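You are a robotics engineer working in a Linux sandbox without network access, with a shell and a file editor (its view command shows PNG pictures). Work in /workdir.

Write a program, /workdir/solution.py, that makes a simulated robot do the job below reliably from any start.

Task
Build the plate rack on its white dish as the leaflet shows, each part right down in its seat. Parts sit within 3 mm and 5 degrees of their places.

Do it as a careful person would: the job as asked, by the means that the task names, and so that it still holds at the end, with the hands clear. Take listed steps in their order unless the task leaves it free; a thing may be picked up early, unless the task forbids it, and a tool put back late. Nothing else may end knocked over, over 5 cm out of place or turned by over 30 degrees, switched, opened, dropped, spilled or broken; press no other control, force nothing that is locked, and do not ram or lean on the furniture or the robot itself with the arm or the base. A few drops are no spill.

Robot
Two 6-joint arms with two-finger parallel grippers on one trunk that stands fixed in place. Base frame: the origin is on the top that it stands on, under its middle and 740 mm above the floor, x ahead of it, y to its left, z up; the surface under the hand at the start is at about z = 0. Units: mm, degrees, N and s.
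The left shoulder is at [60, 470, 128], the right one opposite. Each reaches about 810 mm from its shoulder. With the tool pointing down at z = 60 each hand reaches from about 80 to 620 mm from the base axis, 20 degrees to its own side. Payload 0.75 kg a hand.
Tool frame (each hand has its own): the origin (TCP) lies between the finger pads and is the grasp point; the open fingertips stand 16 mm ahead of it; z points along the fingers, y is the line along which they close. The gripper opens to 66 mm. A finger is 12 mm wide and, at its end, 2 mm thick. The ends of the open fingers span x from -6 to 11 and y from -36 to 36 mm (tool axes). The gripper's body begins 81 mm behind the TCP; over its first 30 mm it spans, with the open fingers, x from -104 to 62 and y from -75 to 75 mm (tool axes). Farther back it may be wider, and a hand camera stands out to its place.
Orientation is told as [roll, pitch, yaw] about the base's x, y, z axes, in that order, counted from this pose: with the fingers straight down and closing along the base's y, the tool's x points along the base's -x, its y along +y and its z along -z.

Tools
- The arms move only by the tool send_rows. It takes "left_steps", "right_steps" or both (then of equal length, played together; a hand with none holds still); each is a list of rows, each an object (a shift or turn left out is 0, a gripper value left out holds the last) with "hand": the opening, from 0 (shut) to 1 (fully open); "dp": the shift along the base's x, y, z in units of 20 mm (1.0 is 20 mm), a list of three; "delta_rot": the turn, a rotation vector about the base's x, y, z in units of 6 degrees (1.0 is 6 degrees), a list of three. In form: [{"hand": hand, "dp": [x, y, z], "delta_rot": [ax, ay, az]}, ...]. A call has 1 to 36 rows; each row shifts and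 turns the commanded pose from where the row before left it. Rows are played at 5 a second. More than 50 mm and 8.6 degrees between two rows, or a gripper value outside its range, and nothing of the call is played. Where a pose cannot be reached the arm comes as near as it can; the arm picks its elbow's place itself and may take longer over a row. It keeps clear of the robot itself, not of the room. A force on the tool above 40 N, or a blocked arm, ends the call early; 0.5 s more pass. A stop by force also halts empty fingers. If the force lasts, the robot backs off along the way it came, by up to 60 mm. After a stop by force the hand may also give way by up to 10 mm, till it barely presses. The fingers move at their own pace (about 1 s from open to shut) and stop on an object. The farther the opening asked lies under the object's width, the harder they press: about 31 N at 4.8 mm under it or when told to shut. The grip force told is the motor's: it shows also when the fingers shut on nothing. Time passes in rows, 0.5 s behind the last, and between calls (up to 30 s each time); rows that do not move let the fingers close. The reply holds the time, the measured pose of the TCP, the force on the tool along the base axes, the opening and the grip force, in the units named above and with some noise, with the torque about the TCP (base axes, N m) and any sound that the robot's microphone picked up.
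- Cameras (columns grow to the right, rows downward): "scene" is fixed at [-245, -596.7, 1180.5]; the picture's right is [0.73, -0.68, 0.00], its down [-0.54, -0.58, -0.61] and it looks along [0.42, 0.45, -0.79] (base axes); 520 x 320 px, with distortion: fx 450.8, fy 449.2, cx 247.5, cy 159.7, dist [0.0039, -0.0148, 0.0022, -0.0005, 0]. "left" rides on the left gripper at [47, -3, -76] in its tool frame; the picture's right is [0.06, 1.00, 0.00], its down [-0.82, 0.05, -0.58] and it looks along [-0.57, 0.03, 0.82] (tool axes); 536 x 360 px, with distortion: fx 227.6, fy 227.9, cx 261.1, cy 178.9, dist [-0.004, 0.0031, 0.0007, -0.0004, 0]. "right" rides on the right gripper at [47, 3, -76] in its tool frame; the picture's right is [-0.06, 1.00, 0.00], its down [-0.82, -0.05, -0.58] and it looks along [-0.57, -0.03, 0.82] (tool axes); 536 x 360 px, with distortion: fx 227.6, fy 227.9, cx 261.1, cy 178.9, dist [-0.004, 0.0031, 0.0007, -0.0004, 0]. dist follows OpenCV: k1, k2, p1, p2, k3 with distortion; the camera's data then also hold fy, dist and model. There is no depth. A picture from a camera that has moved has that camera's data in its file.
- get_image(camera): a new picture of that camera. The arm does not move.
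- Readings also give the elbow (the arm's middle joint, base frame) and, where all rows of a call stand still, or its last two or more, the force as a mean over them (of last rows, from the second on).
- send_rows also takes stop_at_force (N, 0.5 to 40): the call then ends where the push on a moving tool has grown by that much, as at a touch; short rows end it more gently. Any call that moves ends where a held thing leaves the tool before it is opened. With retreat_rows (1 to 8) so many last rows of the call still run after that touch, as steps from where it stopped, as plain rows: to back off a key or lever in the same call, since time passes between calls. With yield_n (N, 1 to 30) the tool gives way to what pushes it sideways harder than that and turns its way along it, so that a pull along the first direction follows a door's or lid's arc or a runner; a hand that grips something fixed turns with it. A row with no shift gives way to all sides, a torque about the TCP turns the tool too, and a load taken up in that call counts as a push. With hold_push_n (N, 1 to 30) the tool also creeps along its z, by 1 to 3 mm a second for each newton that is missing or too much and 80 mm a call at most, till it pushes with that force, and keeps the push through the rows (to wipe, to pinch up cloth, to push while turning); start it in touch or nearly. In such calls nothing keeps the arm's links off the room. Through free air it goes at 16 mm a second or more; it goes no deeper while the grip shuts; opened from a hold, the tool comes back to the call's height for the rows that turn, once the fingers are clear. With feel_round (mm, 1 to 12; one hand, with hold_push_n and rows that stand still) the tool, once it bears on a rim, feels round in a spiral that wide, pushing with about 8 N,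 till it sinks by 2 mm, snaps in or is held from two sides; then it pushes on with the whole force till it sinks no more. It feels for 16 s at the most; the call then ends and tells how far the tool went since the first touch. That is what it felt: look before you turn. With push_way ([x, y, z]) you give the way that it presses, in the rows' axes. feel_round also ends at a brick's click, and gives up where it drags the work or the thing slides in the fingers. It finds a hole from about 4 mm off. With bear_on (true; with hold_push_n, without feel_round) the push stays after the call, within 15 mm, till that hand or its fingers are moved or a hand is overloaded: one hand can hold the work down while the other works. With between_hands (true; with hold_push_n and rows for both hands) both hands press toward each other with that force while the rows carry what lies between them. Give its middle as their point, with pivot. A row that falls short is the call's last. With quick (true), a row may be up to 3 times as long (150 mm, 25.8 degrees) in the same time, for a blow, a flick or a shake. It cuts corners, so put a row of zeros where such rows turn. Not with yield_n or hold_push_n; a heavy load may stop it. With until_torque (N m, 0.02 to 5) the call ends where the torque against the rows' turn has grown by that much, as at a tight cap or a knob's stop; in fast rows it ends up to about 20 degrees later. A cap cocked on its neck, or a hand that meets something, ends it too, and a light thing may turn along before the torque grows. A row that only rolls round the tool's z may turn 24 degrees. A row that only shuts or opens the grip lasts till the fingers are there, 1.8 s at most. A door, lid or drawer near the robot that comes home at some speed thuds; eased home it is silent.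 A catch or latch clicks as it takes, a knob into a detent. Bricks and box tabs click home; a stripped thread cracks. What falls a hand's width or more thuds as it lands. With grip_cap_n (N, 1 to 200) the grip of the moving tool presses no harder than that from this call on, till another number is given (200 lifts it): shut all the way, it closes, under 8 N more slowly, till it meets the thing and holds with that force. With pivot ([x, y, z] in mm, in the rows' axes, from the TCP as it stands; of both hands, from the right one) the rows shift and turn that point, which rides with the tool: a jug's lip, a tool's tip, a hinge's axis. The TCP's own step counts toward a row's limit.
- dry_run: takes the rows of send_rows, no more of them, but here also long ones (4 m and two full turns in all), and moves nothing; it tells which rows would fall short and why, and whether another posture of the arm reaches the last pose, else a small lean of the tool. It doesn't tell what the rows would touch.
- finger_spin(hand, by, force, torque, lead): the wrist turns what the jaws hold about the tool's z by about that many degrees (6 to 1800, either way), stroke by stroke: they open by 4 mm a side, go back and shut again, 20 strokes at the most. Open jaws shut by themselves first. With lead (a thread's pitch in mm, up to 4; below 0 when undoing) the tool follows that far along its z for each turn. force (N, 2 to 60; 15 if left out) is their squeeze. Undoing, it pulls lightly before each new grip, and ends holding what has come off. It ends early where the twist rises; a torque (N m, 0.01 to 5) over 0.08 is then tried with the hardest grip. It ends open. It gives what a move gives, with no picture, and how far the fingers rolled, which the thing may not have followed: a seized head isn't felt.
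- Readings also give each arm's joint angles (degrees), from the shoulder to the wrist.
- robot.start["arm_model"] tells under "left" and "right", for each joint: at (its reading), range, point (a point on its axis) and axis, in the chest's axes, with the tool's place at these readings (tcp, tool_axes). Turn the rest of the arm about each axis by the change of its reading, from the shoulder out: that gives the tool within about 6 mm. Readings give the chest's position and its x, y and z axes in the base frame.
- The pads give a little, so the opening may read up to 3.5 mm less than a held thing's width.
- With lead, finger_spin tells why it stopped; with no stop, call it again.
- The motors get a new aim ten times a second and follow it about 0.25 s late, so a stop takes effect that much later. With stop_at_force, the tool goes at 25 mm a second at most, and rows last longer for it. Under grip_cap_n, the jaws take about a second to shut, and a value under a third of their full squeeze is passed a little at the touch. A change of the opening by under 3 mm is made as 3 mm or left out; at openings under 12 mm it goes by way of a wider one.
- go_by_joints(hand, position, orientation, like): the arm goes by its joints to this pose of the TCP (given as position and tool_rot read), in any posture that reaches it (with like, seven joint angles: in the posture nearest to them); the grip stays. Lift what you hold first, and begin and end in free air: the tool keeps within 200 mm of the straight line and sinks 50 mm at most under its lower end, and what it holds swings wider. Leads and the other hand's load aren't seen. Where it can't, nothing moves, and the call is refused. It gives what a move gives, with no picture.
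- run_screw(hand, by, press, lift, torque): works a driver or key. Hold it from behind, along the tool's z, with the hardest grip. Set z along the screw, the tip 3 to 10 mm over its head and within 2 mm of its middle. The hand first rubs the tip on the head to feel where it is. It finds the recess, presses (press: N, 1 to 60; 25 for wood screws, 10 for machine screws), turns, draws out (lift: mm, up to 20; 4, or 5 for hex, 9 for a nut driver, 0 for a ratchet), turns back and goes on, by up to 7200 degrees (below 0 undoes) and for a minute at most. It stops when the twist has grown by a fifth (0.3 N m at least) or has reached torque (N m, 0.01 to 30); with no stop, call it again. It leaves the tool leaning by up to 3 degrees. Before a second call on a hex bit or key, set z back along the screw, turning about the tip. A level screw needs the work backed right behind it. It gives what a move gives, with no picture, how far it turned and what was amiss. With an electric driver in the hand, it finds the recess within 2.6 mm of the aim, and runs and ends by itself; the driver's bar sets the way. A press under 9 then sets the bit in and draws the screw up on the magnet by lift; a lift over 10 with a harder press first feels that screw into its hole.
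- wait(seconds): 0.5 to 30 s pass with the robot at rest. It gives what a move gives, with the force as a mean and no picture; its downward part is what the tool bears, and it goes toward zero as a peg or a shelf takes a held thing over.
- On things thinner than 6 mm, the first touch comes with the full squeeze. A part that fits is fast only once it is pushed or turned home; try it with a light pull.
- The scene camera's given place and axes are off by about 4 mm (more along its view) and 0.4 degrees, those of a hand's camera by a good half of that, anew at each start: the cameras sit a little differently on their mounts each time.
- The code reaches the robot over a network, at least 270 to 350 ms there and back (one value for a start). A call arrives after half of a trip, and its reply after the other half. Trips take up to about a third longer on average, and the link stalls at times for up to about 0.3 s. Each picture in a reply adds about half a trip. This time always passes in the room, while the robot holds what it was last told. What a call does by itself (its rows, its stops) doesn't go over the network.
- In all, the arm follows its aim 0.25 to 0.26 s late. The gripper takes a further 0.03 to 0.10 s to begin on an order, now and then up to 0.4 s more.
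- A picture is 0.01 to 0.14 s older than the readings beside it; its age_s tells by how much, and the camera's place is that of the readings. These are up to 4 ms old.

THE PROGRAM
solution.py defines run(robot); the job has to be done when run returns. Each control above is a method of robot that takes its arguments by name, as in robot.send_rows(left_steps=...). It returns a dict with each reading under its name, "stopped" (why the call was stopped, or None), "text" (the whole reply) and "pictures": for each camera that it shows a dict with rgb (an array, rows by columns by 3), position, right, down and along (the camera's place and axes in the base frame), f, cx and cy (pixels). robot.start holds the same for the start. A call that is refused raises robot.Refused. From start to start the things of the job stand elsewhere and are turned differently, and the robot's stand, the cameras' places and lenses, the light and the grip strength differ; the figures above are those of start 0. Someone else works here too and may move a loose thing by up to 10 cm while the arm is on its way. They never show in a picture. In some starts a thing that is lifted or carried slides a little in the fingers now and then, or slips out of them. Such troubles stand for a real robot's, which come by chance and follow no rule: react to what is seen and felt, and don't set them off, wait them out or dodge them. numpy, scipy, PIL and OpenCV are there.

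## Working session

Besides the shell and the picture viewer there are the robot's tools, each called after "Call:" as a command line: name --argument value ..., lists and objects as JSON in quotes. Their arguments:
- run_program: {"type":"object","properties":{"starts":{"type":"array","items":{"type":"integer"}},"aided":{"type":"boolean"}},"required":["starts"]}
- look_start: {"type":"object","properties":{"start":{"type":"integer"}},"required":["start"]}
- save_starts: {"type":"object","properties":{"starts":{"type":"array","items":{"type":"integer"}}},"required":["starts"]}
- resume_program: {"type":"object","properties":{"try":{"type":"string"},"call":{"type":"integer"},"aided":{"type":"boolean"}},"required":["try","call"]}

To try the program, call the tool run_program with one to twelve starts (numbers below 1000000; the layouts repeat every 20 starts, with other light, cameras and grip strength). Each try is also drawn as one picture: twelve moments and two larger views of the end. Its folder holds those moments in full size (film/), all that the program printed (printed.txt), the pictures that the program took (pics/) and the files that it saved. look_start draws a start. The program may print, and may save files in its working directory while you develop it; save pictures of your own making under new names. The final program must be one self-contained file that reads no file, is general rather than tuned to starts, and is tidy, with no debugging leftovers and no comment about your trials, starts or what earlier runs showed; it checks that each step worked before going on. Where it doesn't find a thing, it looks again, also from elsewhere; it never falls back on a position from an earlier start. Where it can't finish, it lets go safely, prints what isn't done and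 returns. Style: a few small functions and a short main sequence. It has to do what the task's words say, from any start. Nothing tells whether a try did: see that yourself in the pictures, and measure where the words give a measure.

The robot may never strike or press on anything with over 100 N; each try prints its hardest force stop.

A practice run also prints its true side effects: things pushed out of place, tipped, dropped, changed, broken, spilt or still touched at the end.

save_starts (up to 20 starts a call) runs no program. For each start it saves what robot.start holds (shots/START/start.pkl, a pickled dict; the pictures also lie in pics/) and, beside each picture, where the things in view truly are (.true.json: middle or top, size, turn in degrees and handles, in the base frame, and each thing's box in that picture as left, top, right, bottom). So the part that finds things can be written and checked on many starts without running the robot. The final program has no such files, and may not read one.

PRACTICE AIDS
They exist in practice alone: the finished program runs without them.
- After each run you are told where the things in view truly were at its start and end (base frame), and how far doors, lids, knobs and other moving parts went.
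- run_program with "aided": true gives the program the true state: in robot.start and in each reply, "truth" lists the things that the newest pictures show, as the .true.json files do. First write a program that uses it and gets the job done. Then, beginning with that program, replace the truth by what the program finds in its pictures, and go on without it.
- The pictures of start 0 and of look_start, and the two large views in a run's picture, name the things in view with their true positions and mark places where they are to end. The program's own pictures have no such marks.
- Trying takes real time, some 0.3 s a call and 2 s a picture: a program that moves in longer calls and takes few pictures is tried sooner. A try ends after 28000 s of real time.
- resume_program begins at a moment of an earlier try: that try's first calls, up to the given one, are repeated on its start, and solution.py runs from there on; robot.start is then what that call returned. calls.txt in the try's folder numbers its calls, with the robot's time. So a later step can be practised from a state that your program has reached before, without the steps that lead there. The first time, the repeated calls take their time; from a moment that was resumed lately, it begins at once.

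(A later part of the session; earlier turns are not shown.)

```bash
cd /workdir && ls && wc -l src/* && cat src/a_geometry.py src/b_shapes.py
```

```text
ba.pkl
ba.py
build.py
cams.pkl
core0.py
crop.py
ds
ds.py
e1.py
e2.py
e3.py
e4.py
e5.py
e6.py
e7.py
e8.py
e9.py
err.py
ev.py
exp1.py
fake.py
fr.py
hp.py
inj.py
j2.py
j3.py
j4.py
j5.py
jlog.py
leaf2.py
lg.sh
lib1.py
log.pkl
m0.py
mont.py
old
pics
plot.py
poses.py
prog.py
raw.py
rc.py
replay.py
rp.py
rp2.py
runs
shapes0.py
sheet.py
shots
solution.py
src
st.py
st2.py
st3.py
start0
sub.py
survey.py
sv.py
t10.py
t11.py
t12.py
t13.py
t14.py
t15.py
t2.py
t20.py
t3.py
t4.py
t5.py
t6.py
t7.py
t8.py
t9.py
t_det.py
t_survey.py
u1.py
u2.py
u3.py
u4.py
u5.py
u6.py
u7.py
u8.py
v
viz.py
w1.py
w2.py
w3.py
x1.py
x2.py
x3.py
x4.py
x5.py
x6.py
x7.py
x8.py
x9.py
y1.py
z1.py
z2.py
z3.py
z4.py
  101 src/a_geometry.py
  168 src/b_shapes.py
  285 src/c_vision.py
  201 src/d_arm.py
  116 src/da_seats.py
  223 src/e_scene.py
  175 src/f_moves.py
  336 src/g_skills.py
  105 src/z_debug.py
 1710 total
"""Builds the plate rack on its dish in the leaflet's order: bars, rails, hoops, pegs, cup, divider.

Every thing has an edge model that is matched in the hand cameras' pictures.  One Kalman filter holds
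the poses of all things together with the errors of both arms, so each picture both places the things
and calibrates the arm that took it.  Units are mm and radians, unless a name says degrees.
"""
from collections import namedtuple
from functools import lru_cache
from itertools import chain, islice, product

import cv2
import numpy as np
from scipy.linalg import block_diag
from scipy.spatial.transform import Rotation

AXES = np.eye(3)
BOARD_TOP, WALL = 16.0, 575
RANDOM = np.random.default_rng(0)


class Trouble(Exception):
    """A step did not work; the text says what was seen or felt."""


class Impasse(Exception):
    """The job cannot be finished; the text says why."""


def first(entry):
    return entry[0]


# ---------------------------------------------------------------- poses

def pose(position, rotation=AXES):
    T = np.eye(4)
    T[:3, :3], T[:3, 3] = rotation, position
    return T


def at(x=0, y=0, z=0, roll=0, pitch=0, yaw=0):
    """A pose from a position and three angles in degrees."""
    return pose((x, y, z), Rotation.from_euler("xyz", [roll, pitch, yaw], degrees=True).as_matrix())


def pointing_down(*args, **kwargs):
    """A tool pose, with the angles counted from fingers straight down."""
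    return at(*args, **kwargs) @ at(pitch=180)


def framed(position, axes):
    """A pose from three axes that are only nearly square."""
    u, _, vt = np.linalg.svd(np.transpose(axes))
    return pose(position, u @ vt)


def inv(T):
    return pose(-T[:3, :3].T @ T[:3, 3], T[:3, :3].T)


def apply(T, points):
    return points @ T[:3, :3].T + T[:3, 3]


def raised(T, height):
    return pose((0, 0, height)) @ T


def pose_of(twist):
    return pose(twist[:3], cv2.Rodrigues(np.array(twist[3:], float))[0])


def twist_of(T):
    return np.r_[T[:3, 3], Rotation.from_matrix(T[:3, :3]).as_rotvec()]


def step_between(a, b):
    """The shift and the turn, both in base axes, that lead from pose a to pose b."""
    return twist_of(pose(b[:3, 3] - a[:3, 3], b[:3, :3] @ a[:3, :3].T))


def stepped(T, step):
    return pose(T[:3, 3] + step[:3], pose_of(step)[:3, :3] @ T[:3, :3])


def adjoint(T):
    """The matrix that takes a twist from the frame T to the frame that T is given in."""
    (x, y, z), R = T[:3, 3], T[:3, :3]
    return np.block([[R, np.array([[0, -z, y], [z, 0, -x], [-y, x, 0]]) @ R], [0 * R, R]])


def spread(mm, degrees, frame=np.eye(4)):
    """The covariance of a twist with these deviations along and about the axes of a frame."""
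    root = adjoint(frame) * np.r_[np.ones(3) * mm, np.ones(3) * np.radians(degrees)]
    return root @ root.T


def unit(vectors):
    return vectors / (np.linalg.norm(vectors, axis=-1, keepdims=True) + 1e-12)


# ---------------------------------------------------------------- shapes

WOOD, TEAL, PALE_TEAL, BLUE, WHITE, GREY, MIRROR, HOLE = range(8)


def spaced(a, b, step):
    a, b = np.array(a, float), np.array(b, float)
    length = np.linalg.norm(b - a)
    count, margin = max(1, round(length / step)), min(1 / length, 0.4)
    return a + (margin + (1 - 2 * margin) * (np.arange(count) + 0.5) / count)[:, None] * (b - a)


def edge_rows(points, way, face_a, face_b, colour, radius=0, width=0):
    """Edge samples, one a row: point, direction, normals of its two faces, colour, a rod's radius and width."""
    vectors = [np.broadcast_to(v, points.shape) for v in (points, way, face_a, face_b)]
    return np.hstack(vectors + [np.tile([colour, radius, width], (len(points), 1))])


def box_edges(boxes, colour, steps=(4, 3, 4), above=-1.0):
    """The outer edges of a solid made of boxes (x0, x1, y0, y1, z0, z1)."""
    boxes = np.reshape(boxes, (-1, 3, 2)).astype(float)
    rows = []
    for box, i, side_j, side_k in product(boxes, range(3), (0, 1), (0, 1)):
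        j, k = (i + 1) % 3, (i + 2) % 3
        ends = np.zeros((2, 3))
        ends[:, i], ends[:, j], ends[:, k] = box[i], box[j, side_j], box[k, side_k]
        points, a, b = spaced(*ends, steps[i]), AXES[j] * (2 * side_j - 1), AXES[k] * (2 * side_k - 1)
        buried = np.min([box_distance(points + 0.1 * way, boxes) for way in (a + b, a - b, b - a)], axis=0) == 0
        rows.append(edge_rows(points[~buried & (points[:, 2] > above)], AXES[i], a, b, colour))
    return np.vstack(rows)


def rod_edges(path, radius, colour, width=0):
    """The two sides of a rod; with a width, each side only counts where the other one is seen too."""
    return np.vstack([edge_rows(spaced(a, b, 4), side * unit(np.subtract(b, a)), 0, 0, colour, radius, width)
                      for a, b in zip(path, path[1:]) for side in (1, -1)])


def ring_edges(centre, radius, colour, slopes=(90, 180), count=12):
    """A level circle between two faces, whose normals rise from the outward way by these degrees."""
    angles = (np.arange(count) + 0.5) * 2 * np.pi / count
    out = np.c_[np.cos(angles), np.sin(angles), 0 * angles]
    faces = [np.cos(slope) * out + np.sin(slope) * AXES[2] for slope in np.radians(slopes)]
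    return edge_rows(centre + radius * out, np.cross(AXES[2], out), *faces, colour)


def tip_edges(centre, radius, colour):
    """The outline of an upright rod's rounded end."""
    rows = ring_edges(centre, 0, colour, count=16)
    return edge_rows(rows[:, :3], rows[:, 3:6], 0, 0, colour, radius)


def box_distance(points, boxes):
    """How far each point lies from the nearest box."""
    outside = np.maximum(boxes[:, :, 0] - points[:, None], points[:, None] - boxes[:, :, 1])
    return np.linalg.norm(np.maximum(outside, 0), axis=2).min(axis=1)


def walls(x, y, thickness, z0, z1, shift=0.0):
    """Four boxes round an opening of half sizes x and y, shifted along y."""
    X, y0, y1 = x + thickness, shift - y, shift + y
    return [(-X, X, y0 - thickness, y0, z0, z1), (-X, X, y1, y1 + thickness, z0, z1),
            (-X, -x, y0, y1, z0, z1), (x, X, y0, y1, z0, z1)]


class Shape:
    """Edges to match in pictures, and boxes that hide what is behind them; the origin is under the middle."""

    def __init__(self, edges, boxes):
        self.edges = np.vstack(edges)
        self.boxes = np.reshape(boxes, (-1, 3, 2)).astype(float)
        self.size = self.boxes[:, :, 1].max(axis=0) - self.boxes[:, :, 0].min(axis=0)

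    def plus(self, other, T):
        """This shape together with another at a pose that is square to its axes."""
        edges = other.edges[::2] @ block_diag(*[T[:3, :3].T] * 4, AXES) + np.r_[T[:3, 3], np.zeros(12)]
        boxes = np.sort(T[:3, :3] @ other.boxes + T[:3, 3:])
        return Shape([self.edges, edges], np.vstack([self.boxes, boxes]))


DISH_FLOOR, BAR_FRAMES, CUP_FRAME = 6.0, (-61.0, 139.0), -133.2
BAR_NOTCH, BAR_HOLE, RAIL_NOTCH, RAIL_HOLES = 46.0, 80.0, 100.0, np.arange(-75.0, 76, 30)


def dish_shape():
    frames = [box for y in BAR_FRAMES for box in walls(96.3, 9.75, 3.74, DISH_FLOOR, 14, y)]
    frames += walls(66, 28.85, 3.74, DISH_FLOOR, 14, CUP_FRAME)
    return Shape([box_edges(frames, BLUE, (5, 1.7, 4), DISH_FLOOR + 1.5)], frames + walls(102.4, 171, 8.6, 0, 13.8))


def beam_shape(x, y, whole, notched, notch, gap, holes, radius):
    """A wooden beam: one layer of it is whole, the other has two notches, and its top has holes."""
    spans = [(-x, -notch - gap), (gap - notch, notch - gap), (notch + gap, x)]
    boxes = [(-x, x, -y, y, *whole)] + [(*span, -y, y, *notched) for span in spans]
    return Shape([box_edges(boxes, WOOD)] + [ring_edges(hole, radius, HOLE) for hole in holes], boxes)


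def hoop_shape():
    """The steel of the top looks grey, while the legs mirror what is round them."""
    bend = [(36 + 10 * np.sin(a), 0, 86 + 10 * np.cos(a)) for a in np.radians([0, 30, 60, 90])]
    edges = [rod_edges([(-x, y, z) for x, y, z in bend[::-1]] + bend, 2.9, GREY, 5.8)]
    boxes = [(-40, 40, -2.3, 2.3, 93.7, 98.3)]
    for x in (-46, 46):
        edges += [rod_edges([(x, 0, 86), (x, 0, 3)], 2.9, MIRROR), tip_edges((x, 0, 3), 2.9, MIRROR)]
        boxes.append((x - 2.3, x + 2.3, -2.3, 2.3, 0, 90))
    return Shape(edges, boxes)


def cup_shape():
    sides = walls(62.25, 25.25, 2.75, 0, 85)
    ribs = [(x - 1.75, x + 1.75, y - 2.25, y + 2.25, 0, 82.9) for x in (-4.5, 4.5) for y in (-23, 23)]
    sides.append((-62.25, 62.25, -25.25, 25.25, 0, 3.5))
    return Shape([box_edges(sides, TEAL), box_edges(ribs, TEAL, (1.5,) * 3, 82.7)], sides + ribs)


def peg_shape():
    ends = [ring_edges((0, 0, 55 + up * z), radius, PALE_TEAL, up * np.array(slopes), 20)
            for up in (-1, 1) for z, radius, slopes in ((55, 3.8, (90, 45)), (53.8, 5, (45, 0)))]
    return Shape([rod_edges([(0, 0, 1), (0, 0, 109)], 5, PALE_TEAL)] + ends, [(-3.5, 3.5, -3.5, 3.5, 0, 110)])


def block_shape(colour, *boxes, steps=(4, 3, 4)):
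    return Shape([box_edges(boxes, colour, steps)], boxes)


SHAPES = {
    "dish": dish_shape(),
    "bar": beam_shape(95, 9, (0, 25.4), (25.4, 40), BAR_NOTCH, 8.36, [(x, 0, 39.5) for x in (-80, 80)], 5.35),
    "rail": beam_shape(125, 8, (10.3, 36), (0, 10.3), RAIL_NOTCH, 9.6, [(x, 0, 35.25) for x in RAIL_HOLES], 3.45),
    "hoop": hoop_shape(),
    "peg": peg_shape(),
    "cup": cup_shape(),
    "divider": block_shape(WHITE, (-24.5, 24.5, -2, 2, 0, 100), steps=(4, 0.6, 4)),
    "hoop stand": block_shape(WOOD, *[(x - 8.2, x + 8.2, -108.4, 108.4, 0, 31) for x in (-45.8, 45.8)]),
    "peg stand": block_shape(WOOD, (-95, 95, -10, 10, 0, 31)),
    "divider stand": block_shape(WOOD, (-31, 31, -8.9, 8.9, 0, 19.8)),
}
STANDS = {"hoop stand": ("hoop", 27, [at(0, y, 4) for y in range(-90, 91, 36)]),
          "peg stand": ("peg", 27, [at(x, 0, 4) for x in range(-72, 73, 48)]),
          "divider stand": ("divider", 20, [at()])}
LIES = {"bar": [(0, 0), (90, 0), (180, 0), (0, 90)], "rail": [(0, 0), (90, 0), (180, 0), (0, 90)],
        "cup": [(0, 0), (90, 0), (180, 0), (0, 90)], "peg": [(0, 0), (90, 0)], "hoop": [(90, 0)], "divider": [(90, 0)]}


def resting(kind, roll=0, pitch=0):
    """The pose of a thing that rests on z = 0 with its middle over the origin, turned as one of its LIES tells."""
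    size, turn = SHAPES[kind].size, at(roll=roll, pitch=pitch)
    return raised(turn @ at(z=-size[2] / 2), abs(turn[2, :3]) @ size / 2)


def finger_hulls(opening):
    """The corners of the two fingers and their knuckles in the tool frame."""
    back = [(-27, 6.5, -54), (-27, 25, -54), (19, 19, -35)]
    finger = back + [(7.5, 0, 17), (-2.5, 0, 17), (7.5, 2, 17), (19, 4, -35)]
    knuckle = back + [(26.7, 5, -47), (26.4, 23, -45), (27, 25, -50), (24, 24.5, -57), (18, 26, -67), (18, 6, -67)]
    return [np.add(hull, (0, opening / 2, 0)) * (1, side, 1) for hull in (finger, knuckle) for side in (1, -1)]


def hand_boxes(opening):
    """Boxes that hold the fingers, the gripper's body and its camera, in the tool frame."""
    slices = [(-6, 11, 4, 11, 17), (-7, 11, 6, 5, 11), (-9, 12, 8, -1, 5), (-11, 13, 10, -8, -1),
              (-15, 16, 14, -20, -8), (-20, 19, 19, -35, -20), (-30, 28, 26, -81, -35)]
    fingers = [(x0, x1, *sorted([side * opening / 2, side * (opening / 2 + thick)]), z0, z1)
               for x0, x1, thick, z0, z1 in slices for side in (1, -1)]
    body = [(-104, 62, -75, 75, -160, -81), (-55, 55, -55, 55, -240, -160), (30, 72, -25, 25, -120, -66)]
    return np.reshape(fingers + body, (-1, 3, 2))
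```

```bash
cd /workdir && cat src/c_vision.py src/d_arm.py
```

```text
# ---------------------------------------------------------------- pictures

EDGE_BIAS = 0.5


def soft(x, width):
    return 1 / (1 + np.exp(-np.clip(x / width, -30, 30)))


def white_of(rgb):
    """The level of a picture's brightest tenth, with the tint of its brightest greys that aren't overexposed."""
    colours = cv2.GaussianBlur(rgb, (0, 0), 2).reshape(-1, 3).astype(np.float32)
    low, high = colours.min(axis=1), colours.max(axis=1)
    grey = (high < 240) & (low > 0.72 * high)
    tint = np.median(colours[grey & (low >= np.percentile(low[grey], 90))], axis=0)
    return tint * np.percentile(low, 95) / tint.min()


def colour_maps(image):
    """For each colour of edge, how well each pixel of a white-balanced picture fits it."""
    red, green, blue = np.moveaxis(image, 2, 0)
    wood = soft(green - blue - 0.72 * (red - green), 0.006) * soft(red - blue - 0.25 * green - 0.03, 0.012)
    teal = soft(0.74 * green - red - 0.01, 0.012)
    pale_teal = soft(0.9 * green - red - 0.005, 0.012)
    frame = soft(blue - 1.06 * red - 0.01, 0.012) * (1 - teal) * soft(blue - 0.2, 0.03)
    lit, neutral = soft(green - 0.18, 0.03) * (1 - teal), soft(0.15 * green + 0.015 - abs(red - blue), 0.012)
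    white = np.maximum(soft(image.min(axis=2) - 0.42, 0.05) * (1 - wood), 0.8 * lit * neutral)
    grey = lit * soft(0.25 * green + 0.01 - abs(red - blue), 0.02)
    mirror = np.maximum(grey, 0.75 * soft(red - 0.12, 0.025))
    return np.array([wood, teal, pale_teal, frame, white, grey, mirror, wood], np.float32)


def contrast(step, level):
    """From 0 to 1: how clear an edge is that has this step of colour at this brightness."""
    return step ** 2 / (step ** 2 + (0.07 * (level + 0.25)) ** 2) * (0.6 + 0.4 * step / (step + 0.15))


class View:
    """A hand camera's picture, with the arm's joint readings at that moment."""

    def __init__(self, picture, arm):
        self.lens, self.arm, self.q = picture, arm, arm.q
        self.image = cv2.GaussianBlur(picture["rgb"].astype(np.float32), (0, 0), 0.5) / arm.white
        self.colours = colour_maps(self.image)
        self.free = np.pad(np.ones(np.subtract(self.image.shape[:2], 6), np.uint8), 3)
        self.free = self.free_of([apply(inv(arm.mount()), hull) for hull in finger_hulls(arm.opening)], 6)

    def camera(self):
        return self.arm.tool(self.q) @ self.arm.mount()

    def pixels(self, points):
        lens, depth = self.lens, np.maximum(points[..., 2], 3)
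        a, b = np.clip(points[..., 0] / depth, -20, 20), np.clip(points[..., 1] / depth, -20, 20)
        (k1, k2, p1, p2, _), r = lens["dist"], np.minimum(a * a + b * b, 3)
        bulge = 1 + k1 * r + k2 * r * r
        return np.stack([(a * (bulge + 2 * (p1 * b + p2 * a)) + p2 * r) * lens["f"] + lens["cx"],
                         (b * (bulge + 2 * (p1 * b + p2 * a)) + p1 * r) * lens["fy"] + lens["cy"]], axis=-1)

    def cells(self, pixels):
        """The row and column of each pixel, kept within the picture."""
        cells = np.clip(pixels.round().astype(int), 0, np.subtract(self.free.shape[::-1], 1))
        return cells[..., 1], cells[..., 0]

    def free_of(self, hulls, margin):
        """The mask of usable pixels without those near these convex solids (camera frame)."""
        covered = np.zeros_like(self.free)
        for hull in hulls:
            cv2.fillConvexPoly(covered, cv2.convexHull(self.pixels(hull).round().astype(np.int32)), 1)
        return self.free * (1 - cv2.dilate(covered, np.ones((2 * margin + 1,) * 2, np.uint8)))


def outline(edges, T):
    """Edge samples at one or many poses in the camera frame: points, outward normals, facing?, crease?"""
    point, way, a, b = (edges[:, i:i + 3] @ np.swapaxes(T[..., :3, :3], -1, -2) for i in (0, 3, 6, 9))
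    point = point + T[..., None, :3, 3]
    ray, radius = unit(point), edges[:, 13]
    normal = np.cross(way, ray)
    seen_a, seen_b = -(a * ray).sum(-1), -(b * ray).sum(-1)
    apart = 400 * np.linalg.norm(normal, axis=-1) / np.linalg.norm(point, axis=-1)
    facing = ((np.maximum(seen_a, seen_b) > 0.05) | (radius > 0)) & (apart > 0.2 + np.arange(len(edges)) * 0.618 % 0.8)
    normal = unit(normal) * np.where((normal * (a + b)).sum(-1, keepdims=True) < 0, -1, 1)
    return point + normal * radius[:, None], normal, facing, np.minimum(seen_a, seen_b) > 0.03


def hidden(points, boxes, T, grow):
    """Which points (camera frame) lie behind the boxes of a thing at pose T."""
    eye, rays = inv(T)[:3, 3], (points @ T[:3, :3] + 1e-9)[:, None]
    t0, t1 = (boxes[:, :, 0] - grow - eye) / rays, (boxes[:, :, 1] + grow - eye) / rays
    enter, leave = np.minimum(t0, t1).max(axis=2), np.maximum(t0, t1).min(axis=2)
    end = 1 - (1 + 3 * max(grow, 0)) / np.linalg.norm(rays, axis=2)
    return ((enter < leave) & (enter > 0) & (enter < end)).any(axis=1)


def visible_edges(view, shape, T, others):
    """A shape's unhidden samples: pixels, normals, crease?, colours, pixel widths, pixel shifts per twist."""
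    points, normals, facing, crease = outline(shape.edges, T)
    pixels = view.pixels(points)
    keep = np.flatnonzero(facing & (points[:, 2] > 20) & (view.free[view.cells(pixels)] > 0))
    for boxes, place, grow in [(shape.boxes, T, -0.3)] + [(other.boxes, place, 0.3) for other, place in others]:
        if len(keep):
            keep = keep[~hidden(points[keep], boxes, place, grow)]
    widths = np.linalg.norm(pixels - view.pixels(points - normals * shape.edges[:, 14:]), axis=1)[keep]
    points, normals = points[keep], unit(normals[keep, :2])
    slope = np.c_[normals, -(normals * points[:, :2]).sum(1) / points[:, 2]] * view.lens["f"] / points[:, 2:]
    slope = slope @ T[:3, :3]
    shifts = np.c_[slope, np.cross(apply(inv(T), points), slope)]
    return pixels[keep], normals, crease[keep], shape.edges[keep, 12].astype(int), widths, shifts


def single_edges(view, pixels, normals, crease, colours, reach):
    """Along each sample's normal, in half pixels: the offsets of picture edges and how well they suit it."""
    offsets = np.arange(-reach - 2, reach + 2.1, 0.5)

    def profile(image, aside=0):
        spots = (pixels + aside * normals[:, ::-1] * (-1, 1))[:, None] + offsets[:, None] * normals[:, None]
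        return cv2.remap(image, spots.astype(np.float32), None, cv2.INTER_LINEAR, borderMode=cv2.BORDER_REPLICATE)

    shade = sum(profile(view.image, aside) for aside in (-1, 0, 1)) / 3
    change = shade[:, 2:] - shade[:, :-2]
    step = cv2.GaussianBlur(np.linalg.norm(change, axis=2), (3, 1), 0)
    before, step, after = step[:, 2:-4], step[:, 3:-3], step[:, 4:-2]
    fits = sum(profile(view.colours[c]) * (colours == c)[:, None] for c in set(colours))
    inner, outer = fits[:, 1:-7], fits[:, 7:-1]
    suits = np.where(crease[:, None], np.maximum(inner, outer) * (0.3 + 0.7 * np.minimum(inner, outer)),
                     inner * (1 - 0.4 * outer))
    suits = np.where((colours == HOLE)[:, None], inner * (change[:, 3:-3].sum(axis=2) < 0), suits)
    suits = suits * ((step > before) & (step >= after)) * profile(view.free)[:, 4:-4]
    fine = 0.25 * np.clip((before - after) / np.minimum(before - 2 * step + after, -1e-6), -1, 1)
    return offsets[4:-4] + fine, suits * contrast(step, shade[:, 4:-4].mean(axis=2))


def edges_across(view, pixels, normals, crease, colours, widths, reach):
    """Like single_edges, but a sample with a width suits much less where no edge faces it that far off."""
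    offsets, suits = single_edges(view, pixels, normals, crease, colours, reach)
    rod = widths > 0
    if rod.any():
        opposite = (pixels - widths[:, None] * normals)[rod], -normals[rod], crease[rod], colours[rod]
        other = cv2.dilate(single_edges(view, *opposite, reach)[1][:, ::-1], np.ones((1, 5)))
        suits[rod] *= 0.35 + 0.85 * np.minimum(other / 0.3, 1)
    return offsets, suits


def met_edges(suits, moves, blur):
    """For each row of pixel moves, one for each sample: how many samples then lie on an edge that suits them."""
    table = cv2.GaussianBlur(cv2.dilate(suits.astype(np.float32), np.ones((1, int(2 * blur) | 1))), (0, 1), blur)
    columns = np.clip((2 * moves).round().astype(int) + table.shape[1] // 2, 0, table.shape[1] - 1)
    return table[np.arange(len(table)), columns].sum(axis=1)


def coarse_twist(shifts, root, suits, reach):
    """A random search within the covariance root @ root.T for the twist that meets the most edges."""
    some = RANDOM.permutation(len(shifts))[:300]
    modes = root @ np.linalg.svd(shifts[some] @ root, full_matrices=False)[2][:8].T
    tries = RANDOM.normal(size=(100 * reach, modes.shape[1]))
    for width in (0.4, 0.25, 0.15, 0.1):
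        scores = met_edges(suits[some], tries @ (shifts[some] @ modes).T, reach / 5) - 0.5 * (tries ** 2).sum(axis=1)
        best = tries[np.argsort(-scores)[:25]]
        tries = np.vstack([best, np.repeat(best, reach, 0) + width * RANDOM.normal(size=(25 * reach, len(best.T)))])
    return modes @ best[0]


def neighbouring_twist(twist, origin, prior, information, shifts, suits, reach):
    """The best twist along the ways that change each of its numbers at the least cost, to leave a wrong edge."""
    ways = np.linalg.inv(np.linalg.inv(prior) + information)
    ways /= np.percentile(np.abs(shifts @ ways), 98, axis=0) + 1e-9
    tries = twist + (np.arange(-reach, reach + 1)[:, None, None] * ways.T).reshape(-1, len(twist))
    scores = met_edges(suits, (tries - origin) @ shifts.T, 1.5)
    return tries[np.argmax(scores - 0.25 * (tries @ np.linalg.inv(prior) * tries).sum(axis=1))]


def fine_twist(twist, prior, shifts, offsets, suits, widths):
    """Draws the samples to the edges near them; gives the twist, the information on it and each sample's score."""
    for width in widths:
        votes = suits * np.exp(-0.5 * ((offsets - (shifts @ twist)[:, None]) / width) ** 2)
        weights = 1 / (votes.sum(axis=1) + 0.15)
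        information = shifts.T @ (shifts * (weights * votes.sum(axis=1))[:, None])
        pull = shifts.T @ (weights * (votes * offsets).sum(axis=1))
        twist = prior @ np.linalg.solve(np.eye(len(prior)) + information @ prior, pull)
    return twist, information, votes.max(axis=1)


def last_twist(twist, prior, shifts, offsets, suits, owners):
    """Like fine_twist, but light and blur may make each thing's outline seem a little swollen or shrunk."""
    size, swell = len(twist), EDGE_BIAS ** 2 * np.eye(owners.shape[1])
    twist, full, scores = fine_twist(np.r_[twist, 0 * owners[0]], block_diag(prior, swell), np.c_[shifts, owners],
                                     offsets, suits, (1.5, 1.2, 1, 0.8, 0.8))
    shared = full[:size, size:] @ np.linalg.solve(full[size:, size:] + np.linalg.inv(swell), full[size:, :size])
    return twist[:size], full[:size, :size] - shared, scores


def grade(scores, shifts):
    """How well samples match: their mean, but less if those that fix the place along one of the axes don't."""
    if len(scores) < 10:
        return 0.0
    share = unit(shifts[:, :3]) ** 2
    share /= share.max(axis=0) + 0.01
    return min(scores.mean(), 1.5 * ((scores @ share + 0.8) / (share.sum(axis=0) + 2)).min())


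def match(view, group, prior, others):
    """Fits (shape, pose in the camera frame) pairs to a picture, starting from a joint covariance.

    Gives their twists, the information that the picture holds on these, and each one's grade and sample count.
    """
    twist, root, reach = np.zeros(len(prior)), np.linalg.cholesky(prior), None
    while reach != 3:
        placed = [(shape, T @ pose_of(part)) for (shape, T), part in zip(group, twist.reshape(-1, 6))]
        found = [visible_edges(view, *placed[k], placed[:k] + placed[k + 1:] + others) for k in range(len(group))]
        owner = np.concatenate([np.full(len(edges[0]), k) for k, edges in enumerate(found)])
        if len(owner) < 6:
            return 0 * twist, 0 * prior, np.zeros(len(group)), np.zeros(len(group))
        *samples, own_shifts = map(np.concatenate, zip(*found))
        shifts = (np.eye(len(group))[owner][:, :, None] * own_shifts[:, None]).reshape(len(owner), -1)
        doubt = np.percentile(np.linalg.norm(shifts @ root, axis=1), 90)
        reach = int(np.clip(4 * doubt + 1, 12, 36)) if reach is None else 12 if reach > 12 else 3
        (offsets, suits), origin = edges_across(view, *samples, reach), twist
        data = prior, shifts, offsets + (shifts @ origin)[:, None], suits
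        if reach > 3:
            twist = twist + coarse_twist(shifts, root * min(1.5, reach / (3 * doubt)), suits, reach)
            twist, information, _ = fine_twist(twist, *data, (2.5, 2, 1.5))
            for _ in range(3):
                twist = neighbouring_twist(twist, origin, prior, information, shifts, suits, 10)
                twist, information, _ = fine_twist(twist, *data, (1.5, 1.2))
    twist, information, scores = last_twist(twist, *data, np.eye(len(group))[owner])
    grades = [grade(scores[owner == k], own_shifts[owner == k]) for k in range(len(group))]
    return twist, information, np.array(grades), np.bincount(owner, minlength=len(group))


def edge_evidence(view, colour):
    """For twelve directions of the outward normal: is there an edge of this colour near each pixel?"""
    dx, dy = (cv2.Sobel(view.image, -1, *order) / 8 for order in ((1, 0), (0, 1)))
    xx, xy, yy = ((a * b) @ np.ones(3, np.float32) for a, b in ((dx, dx), (dx, dy), (dy, dy)))
    clear, doubled = contrast(0.8 * np.sqrt(xx + yy), view.image[..., 1]), np.arctan2(2 * xy, xx - yy)
    maps = []
    for angle in np.arange(12, dtype=np.float32) * np.float32(np.pi / 6):
        inner, outer = (np.roll(view.colours[colour], (round(k * np.sin(angle)), round(k * np.cos(angle))), (0, 1))
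                        for k in (2, -2))
        maps.append(cv2.dilate(clear * (np.cos(doubled - 2 * angle) > 0.7) * inner * (1 - 0.4 * outer), None,
                               iterations=3))
    return maps


def coloured_poses(view, edges, layers, attitude, free):
    """Of all places near the camera, but for the leaflet's, and all turns: those that put samples on their colours."""
    into_camera, reach = inv(view.camera()), np.linalg.norm(edges[:, :2], axis=1).max()
    spots = np.mgrid[60:660:5, -580:580:5, 0:1].reshape(3, -1).T
    spots = spots[(spots[:, 0] < 540) | (abs(spots[:, 1]) > 200)] @ into_camera[:3, :3].T
    middles = spots + apply(into_camera @ attitude, edges[:, :3].mean(axis=0))
    rows, columns = view.cells(view.pixels(middles))
    spots = spots[(np.linalg.norm(middles, axis=1) < 450) & (rows > 0) & (rows < 300)
                  & (columns > 0) & (columns < free.shape[1] - 1)].astype(np.float32)
    turns = np.array([into_camera @ at(yaw=yaw) @ attitude for yaw in np.arange(0, 360, np.clip(300 / reach, 3, 6))])
    worth = free * np.where([cv2.dilate(layer, None, iterations=3) > 0.4 for layer in view.colours], 2, -3)
    turn, spot = np.indices((len(turns), len(spots))).reshape(2, -1)
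    credit = np.zeros(len(turn), np.int16)
    for point, layer in zip(edges[:30, :3], layers):
        offsets = (turns @ np.r_[point, 1])[:, :3].astype(np.float32)
        credit += worth[layer][view.cells(view.pixels(offsets[turn] + spots[spot]))]
        keep = credit >= min(np.percentile(credit, 55 if len(credit) > 3000 else 0), credit.max() - 4)
        turn, spot, credit = turn[keep], spot[keep], credit[keep]
    keep = np.argsort(-credit)[:2000]
    poses = turns[turn[keep]]
    poses[:, :3, 3] += spots[spot[keep]]
    return poses


def likely_poses(view, shape, attitude, free, count=3):
    """Scans a picture for a shape that rests in this attitude; gives the best (score, pose) pairs."""
    edges = RANDOM.permutation(shape.edges[shape.edges[:, 12] != HOLE])[:160]
    colours, layer = np.unique(edges[:, 12].astype(int), return_inverse=True)
    telling = edges[np.argsort(edges[:, 12] == MIRROR, kind="stable")]
    poses = coloured_poses(view, telling, telling[:, 12].astype(int), attitude, free)
    evidence = np.array([edge_evidence(view, colour) for colour in colours])
    points, normals, facing, _ = outline(edges, poses)
    cells = view.cells(view.pixels(points))
    direction = np.round(np.arctan2(normals[..., 1], normals[..., 0]) * 6 / np.pi).astype(int) % 12
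    scores = (facing * free[cells] * (evidence[(layer, direction) + cells] - 0.25)).sum(axis=1) / facing.sum(axis=1)
    best, middles = [], points.mean(axis=1)
    for _ in range(count):
        k = scores.argmax()
        best.append((scores[k], view.camera() @ poses[k]))
        scores[np.linalg.norm(middles - middles[k], axis=1) < 15] = -1
    return best


# ---------------------------------------------------------------- arms

JOINTS = [0, 1, 3, 4, 5, 6]
FULL_OPENING, EMPTY = 66.0, 0.5
PADS = at(z=10)
BASE, OFFSET, SAG, GAIN, DRIFT, MOUNT = range(6)
ARM_DOUBT = np.array([[6, 6, 4, *np.radians([1.0, 1.0, 1.5])],
                      np.radians([2.5] * 6),
                      np.radians([0, 0.4, 0.6, 0.8, 0.8, 0]),
                      [0.01] * 6,
                      [0.8, 0.8, 0.8, *np.radians([0.2] * 3)],
                      [2, 2, 2, *np.radians([0.3] * 3)]])
DEAD_BAND = np.radians([0.16, 0.28, 0.45, 0.13, 0.2, 0.13])
DEAD_BAND_PER_LOAD, GIVE_PER_LOAD = np.radians([[0, 0.07, 0, 0, 0, 0], [0, 0.14, 0.09, 0.8, 0, 0]])


def eased(count):
    """Fractions of a way that starts and ends gently."""
    return (1 - np.cos(np.arange(1, count + 1) * np.pi / count)) / 2


class Arm:
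    """One arm: its readings, a model of where its tool truly is, and moves that allow for joint friction."""

    def __init__(self, robot, side, slot):
        start, self.robot, self.side, self.slot = robot.start, robot, side, slot
        model, chest = start["arm_model"][side], framed(start["chest position"], start["chest axes"])
        self.zero, self.limits = (np.radians(model[key])[JOINTS] for key in ("at", "range"))
        self.hinges = apply(chest, np.array(model["point"])[JOINTS])
        self.axes = unit(np.array(model["axis"])[JOINTS] @ chest[:3, :3].T)
        self.home = chest @ framed(model["tcp"], model["tool_axes"])
        self.error, self.load = np.zeros((6, 6)), 0.0
        self.move, self.held, self.origin = None, None, None
        self.read(start)
        self.way, self.last_seen_from = np.zeros(6), self.chain(self.q)[0]
        self.command = self.aim(self.q)
        self.camera_place = inv(self.last_seen_from) @ self.camera_of(start["pictures"][side])
        self.white = white_of(start["pictures"][side]["rgb"])

    @staticmethod
    def camera_of(picture):
        return framed(picture["position"], [picture[axis] for axis in ("right", "down", "along")])

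    def read(self, reply):
        told = pointing_down(*reply[self.side + "_position"], *reply[self.side + "_tool_rot"])
        self.q = self.invert(self.chain, told, np.radians(reply[self.side + "_joint angles"])[JOINTS])[0]
        self.opening, self.push = reply[self.side + "_opening"], reply[self.side + "_ft_force"][2]

    def chain(self, q):
        """The tool's pose at these joint angles and the twist of each joint, as a column."""
        T, axes, hinges = np.eye(4), [], []
        for axis, hinge, angle in zip(self.axes, self.hinges, q - self.zero):
            axes.append(T[:3, :3] @ axis)
            hinges.append(apply(T, hinge))
            turn = cv2.Rodrigues(axis * angle)[0]
            T = T @ pose(hinge - turn @ hinge, turn)
        return T @ self.home, np.c_[np.cross(hinges, axes), axes].T, hinges

    def weight_torques(self, q):
        """What the links' weight and the load put on each joint, in N m."""
        T, twists, hinges = self.chain(q)
        masses = [(0.8, (hinges[1] + hinges[2]) / 2, 2), (0.8, (hinges[2] + hinges[4]) / 2, 3),
                  (0.9, apply(T, -110 * AXES[2]), 6), (self.load, T[:3, 3], 6)]
        return sum(-9.81e-3 * kg * (twists[2] + twists[3] * y - twists[4] * x) * (np.arange(6) < joints)
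                   for kg, (x, y, _), joints in masses)

    def true_chain(self, q):
        """Like chain, with the arm's errors as far as they are known."""
        error, foot = self.error, pose(self.hinges[0])
        T, twists, hinges = self.chain(q + error[OFFSET] + error[SAG] * self.weight_torques(q)
                                       + error[GAIN] * (q - self.zero))
        stand = foot @ pose_of(error[BASE]) @ inv(foot)
        return stand @ T @ pose_of(error[DRIFT]), adjoint(stand) @ twists, apply(stand, np.array(hinges))

    def tool(self, q=None):
        return self.true_chain(self.q if q is None else q)[0]

    def mount(self):
        return self.camera_place @ pose_of(self.error[MOUNT])

    def twists(self, q, size, camera=False):
        """How the tool, or its camera, moves with each number of the filter's state."""
        T, joints, _ = self.true_chain(q)
        matrix = np.zeros((6, size))
        matrix[:, self.slot] = np.hstack([adjoint(pose(self.hinges[0])), joints, joints * self.weight_torques(q),
                                          joints * (q - self.zero), adjoint(T), adjoint(T @ self.mount()) * camera])
        return matrix

    def correct(self, change):
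        self.error += change.reshape(6, 6)

    @staticmethod
    def invert(chain, goal, q):
        """Joint angles near q that bring the tool to the goal, and whether they get it there."""
        weight = np.array([1, 1, 1, 200, 200, 200])
        for _ in range(25):
            T, twists = chain(q)[:2]
            miss = step_between(T, goal) * weight
            if np.linalg.norm(miss) < 0.01:
                return q, True
            slope = adjoint(pose(-T[:3, 3])) @ twists * weight[:, None]
            step = np.linalg.solve(slope.T @ slope + 4 * np.eye(6), slope.T @ miss)
            q = (q + step * min(1, 0.5 / np.abs(step).max()) + np.pi) % (2 * np.pi) - np.pi
        return q, False

    def solve(self, goal, margin=3, seed=None):
        """The readings at which the tool truly is at the goal; None if that is out of reach or near the wall."""
        if seed is None:
            x, y, _ = apply(goal, -200 * AXES[2]) - self.hinges[1]
            seed = np.array([-np.arctan2(y, x), 0.2, 1.3, 0, 1.5, 0])
            seed[5] = np.arctan2(*(inv(goal) @ self.chain(seed)[0])[1::-1, 0])
        q, there = self.invert(self.true_chain, goal, seed)
        room = np.minimum(q - self.limits[:, 0], self.limits[:, 1] - q) - np.radians([0, 0, 22, 0, 0, 0])
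        off_the_wall = self.true_chain(q)[2][:, 1].max() < WALL - 55
        return q if there and off_the_wall and np.degrees(room.min()) > margin else None

    def picture(self):
        picture = self.robot.get_image(camera=self.side)["pictures"][self.side]
        self.q = self.invert(self.chain, self.camera_of(picture) @ inv(self.camera_place), self.q)[0]
        return View(picture, self)

    def send(self, rows, **options):
        """Plays rows; tells why the robot stopped them, if it did, which puts its command where the tool is."""
        for first in range(0, len(rows), 36):
            reply = self.robot.send_rows(**{self.side + "_steps": rows[first:first + 36]}, **options)
            self.read(reply)
            if options: LOG('send', options, [l for l in reply['text'].splitlines() if 'went' in l], reply[self.side+'_ft_force'])
            if reply["stopped"]:
                self.command, self.way = self.chain(self.q)[0], np.zeros(6)
                return reply["stopped"]
        return None

    def aim(self, q):
        """The pose to command for these readings, allowing for the arm's sag and each joint's friction."""
        load = self.weight_torques(q)
        return self.chain(q - GIVE_PER_LOAD * load + self.way * (DEAD_BAND + DEAD_BAND_PER_LOAD * abs(load)))[0]

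    def follow(self, path):
        """Plays joint readings, one a row; a share of what the tool misses the last by is allowed for from now on."""
        rows = []
        for before, q in zip([self.q] + path, path):
            self.way = np.clip(self.way + np.clip((q - before) / np.radians(0.04), -0.6, 0.6), -1, 1)
            last, self.command = self.command, self.aim(q)
            step = step_between(last, self.command) / np.repeat([20, np.radians(6)], 3)
            count = int(max(np.linalg.norm(step[:3]) / 2.4, np.linalg.norm(step[3:]) / 1.4)) + 1
            rows += [{"dp": (step[:3] / count).tolist(), "delta_rot": (step[3:] / count).tolist()}] * count
        stopped = self.send(rows)
        if stopped:
            raise Trouble(f"the {self.side} arm was stopped: {stopped}")
        miss = step_between(self.chain(path[-1])[0], self.chain(self.q)[0])
        self.command = stepped(self.command, 0.6 * miss / max(1, np.linalg.norm(miss[:3]) / 5))

    def slide(self, goal, speed=8.0):
        """Moves the tool straight to the goal, at so many mm a row."""
        start, q, path = self.tool(), self.q, []
        step = step_between(start, goal)
        for part in eased(int(max(np.linalg.norm(step[:3]), 200 * np.linalg.norm(step[3:])) / speed) + 5):
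            q, there = self.invert(self.true_chain, stepped(start, part * step), q)
            if not there:
                raise Trouble(f"the {self.side} arm cannot reach that far")
            path.append(q)
        self.follow(path)

    def settle(self, goal, points=np.zeros(3), within=1.0):
        """Slides again and again until these points of the tool frame are where the goal puts them."""
        for tries in range(7):
            miss = np.linalg.norm((apply(self.tool(), points) - apply(goal, points)) * (1, 1, 0.5), axis=-1).max()
            LOG('  settle', (apply(self.tool(), points) - apply(goal, points)).ravel())
            if miss < within + 0.1 * tries ** 2:
                return
            self.slide(goal)
        raise Trouble(f"the {self.side} arm stays {miss:.1f} mm off its aim")

    def sink_to(self, goal, points):
        """Like settle, but the tool doesn't go back up, since it would then swerve on its further way down."""
        for tries in range(6):
            self.slide(raised(goal, min(0, self.tool()[2, 3] - goal[2, 3] - 0.3)))
            miss = apply(self.tool(), points) - apply(goal, points)
            LOG('  sink', miss.ravel())
            if np.linalg.norm(miss[:, :2], axis=1).max() < 0.9 + 0.15 * tries or miss[:, 2].min() < -3:
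                return

    def feel_down(self):
        """Has the robot feel round for a hole under what it holds and press it in."""
        if not self.send([{}] * 5, hold_push_n=9, push_way=[0, 0, -1], feel_round=2.5):
            self.touch_down(35, 1.4, 2)

    def touch_down(self, depth, step, force):
        """Goes down by this depth at the most, so many mm a row, till it meets this force."""
        rows = [{"dp": [0, 0, -step / 20]}] * round(depth / step)
        self.command = raised(self.command, -step * len(rows))
        self.send(rows, stop_at_force=force)

    def set_opening(self, opening):
        if abs(opening - self.opening) > 1:
            self.send([{"hand": opening / FULL_OPENING}] * 2)

    def close(self):
        self.send([{"hand": 0.0}] * 3)
```

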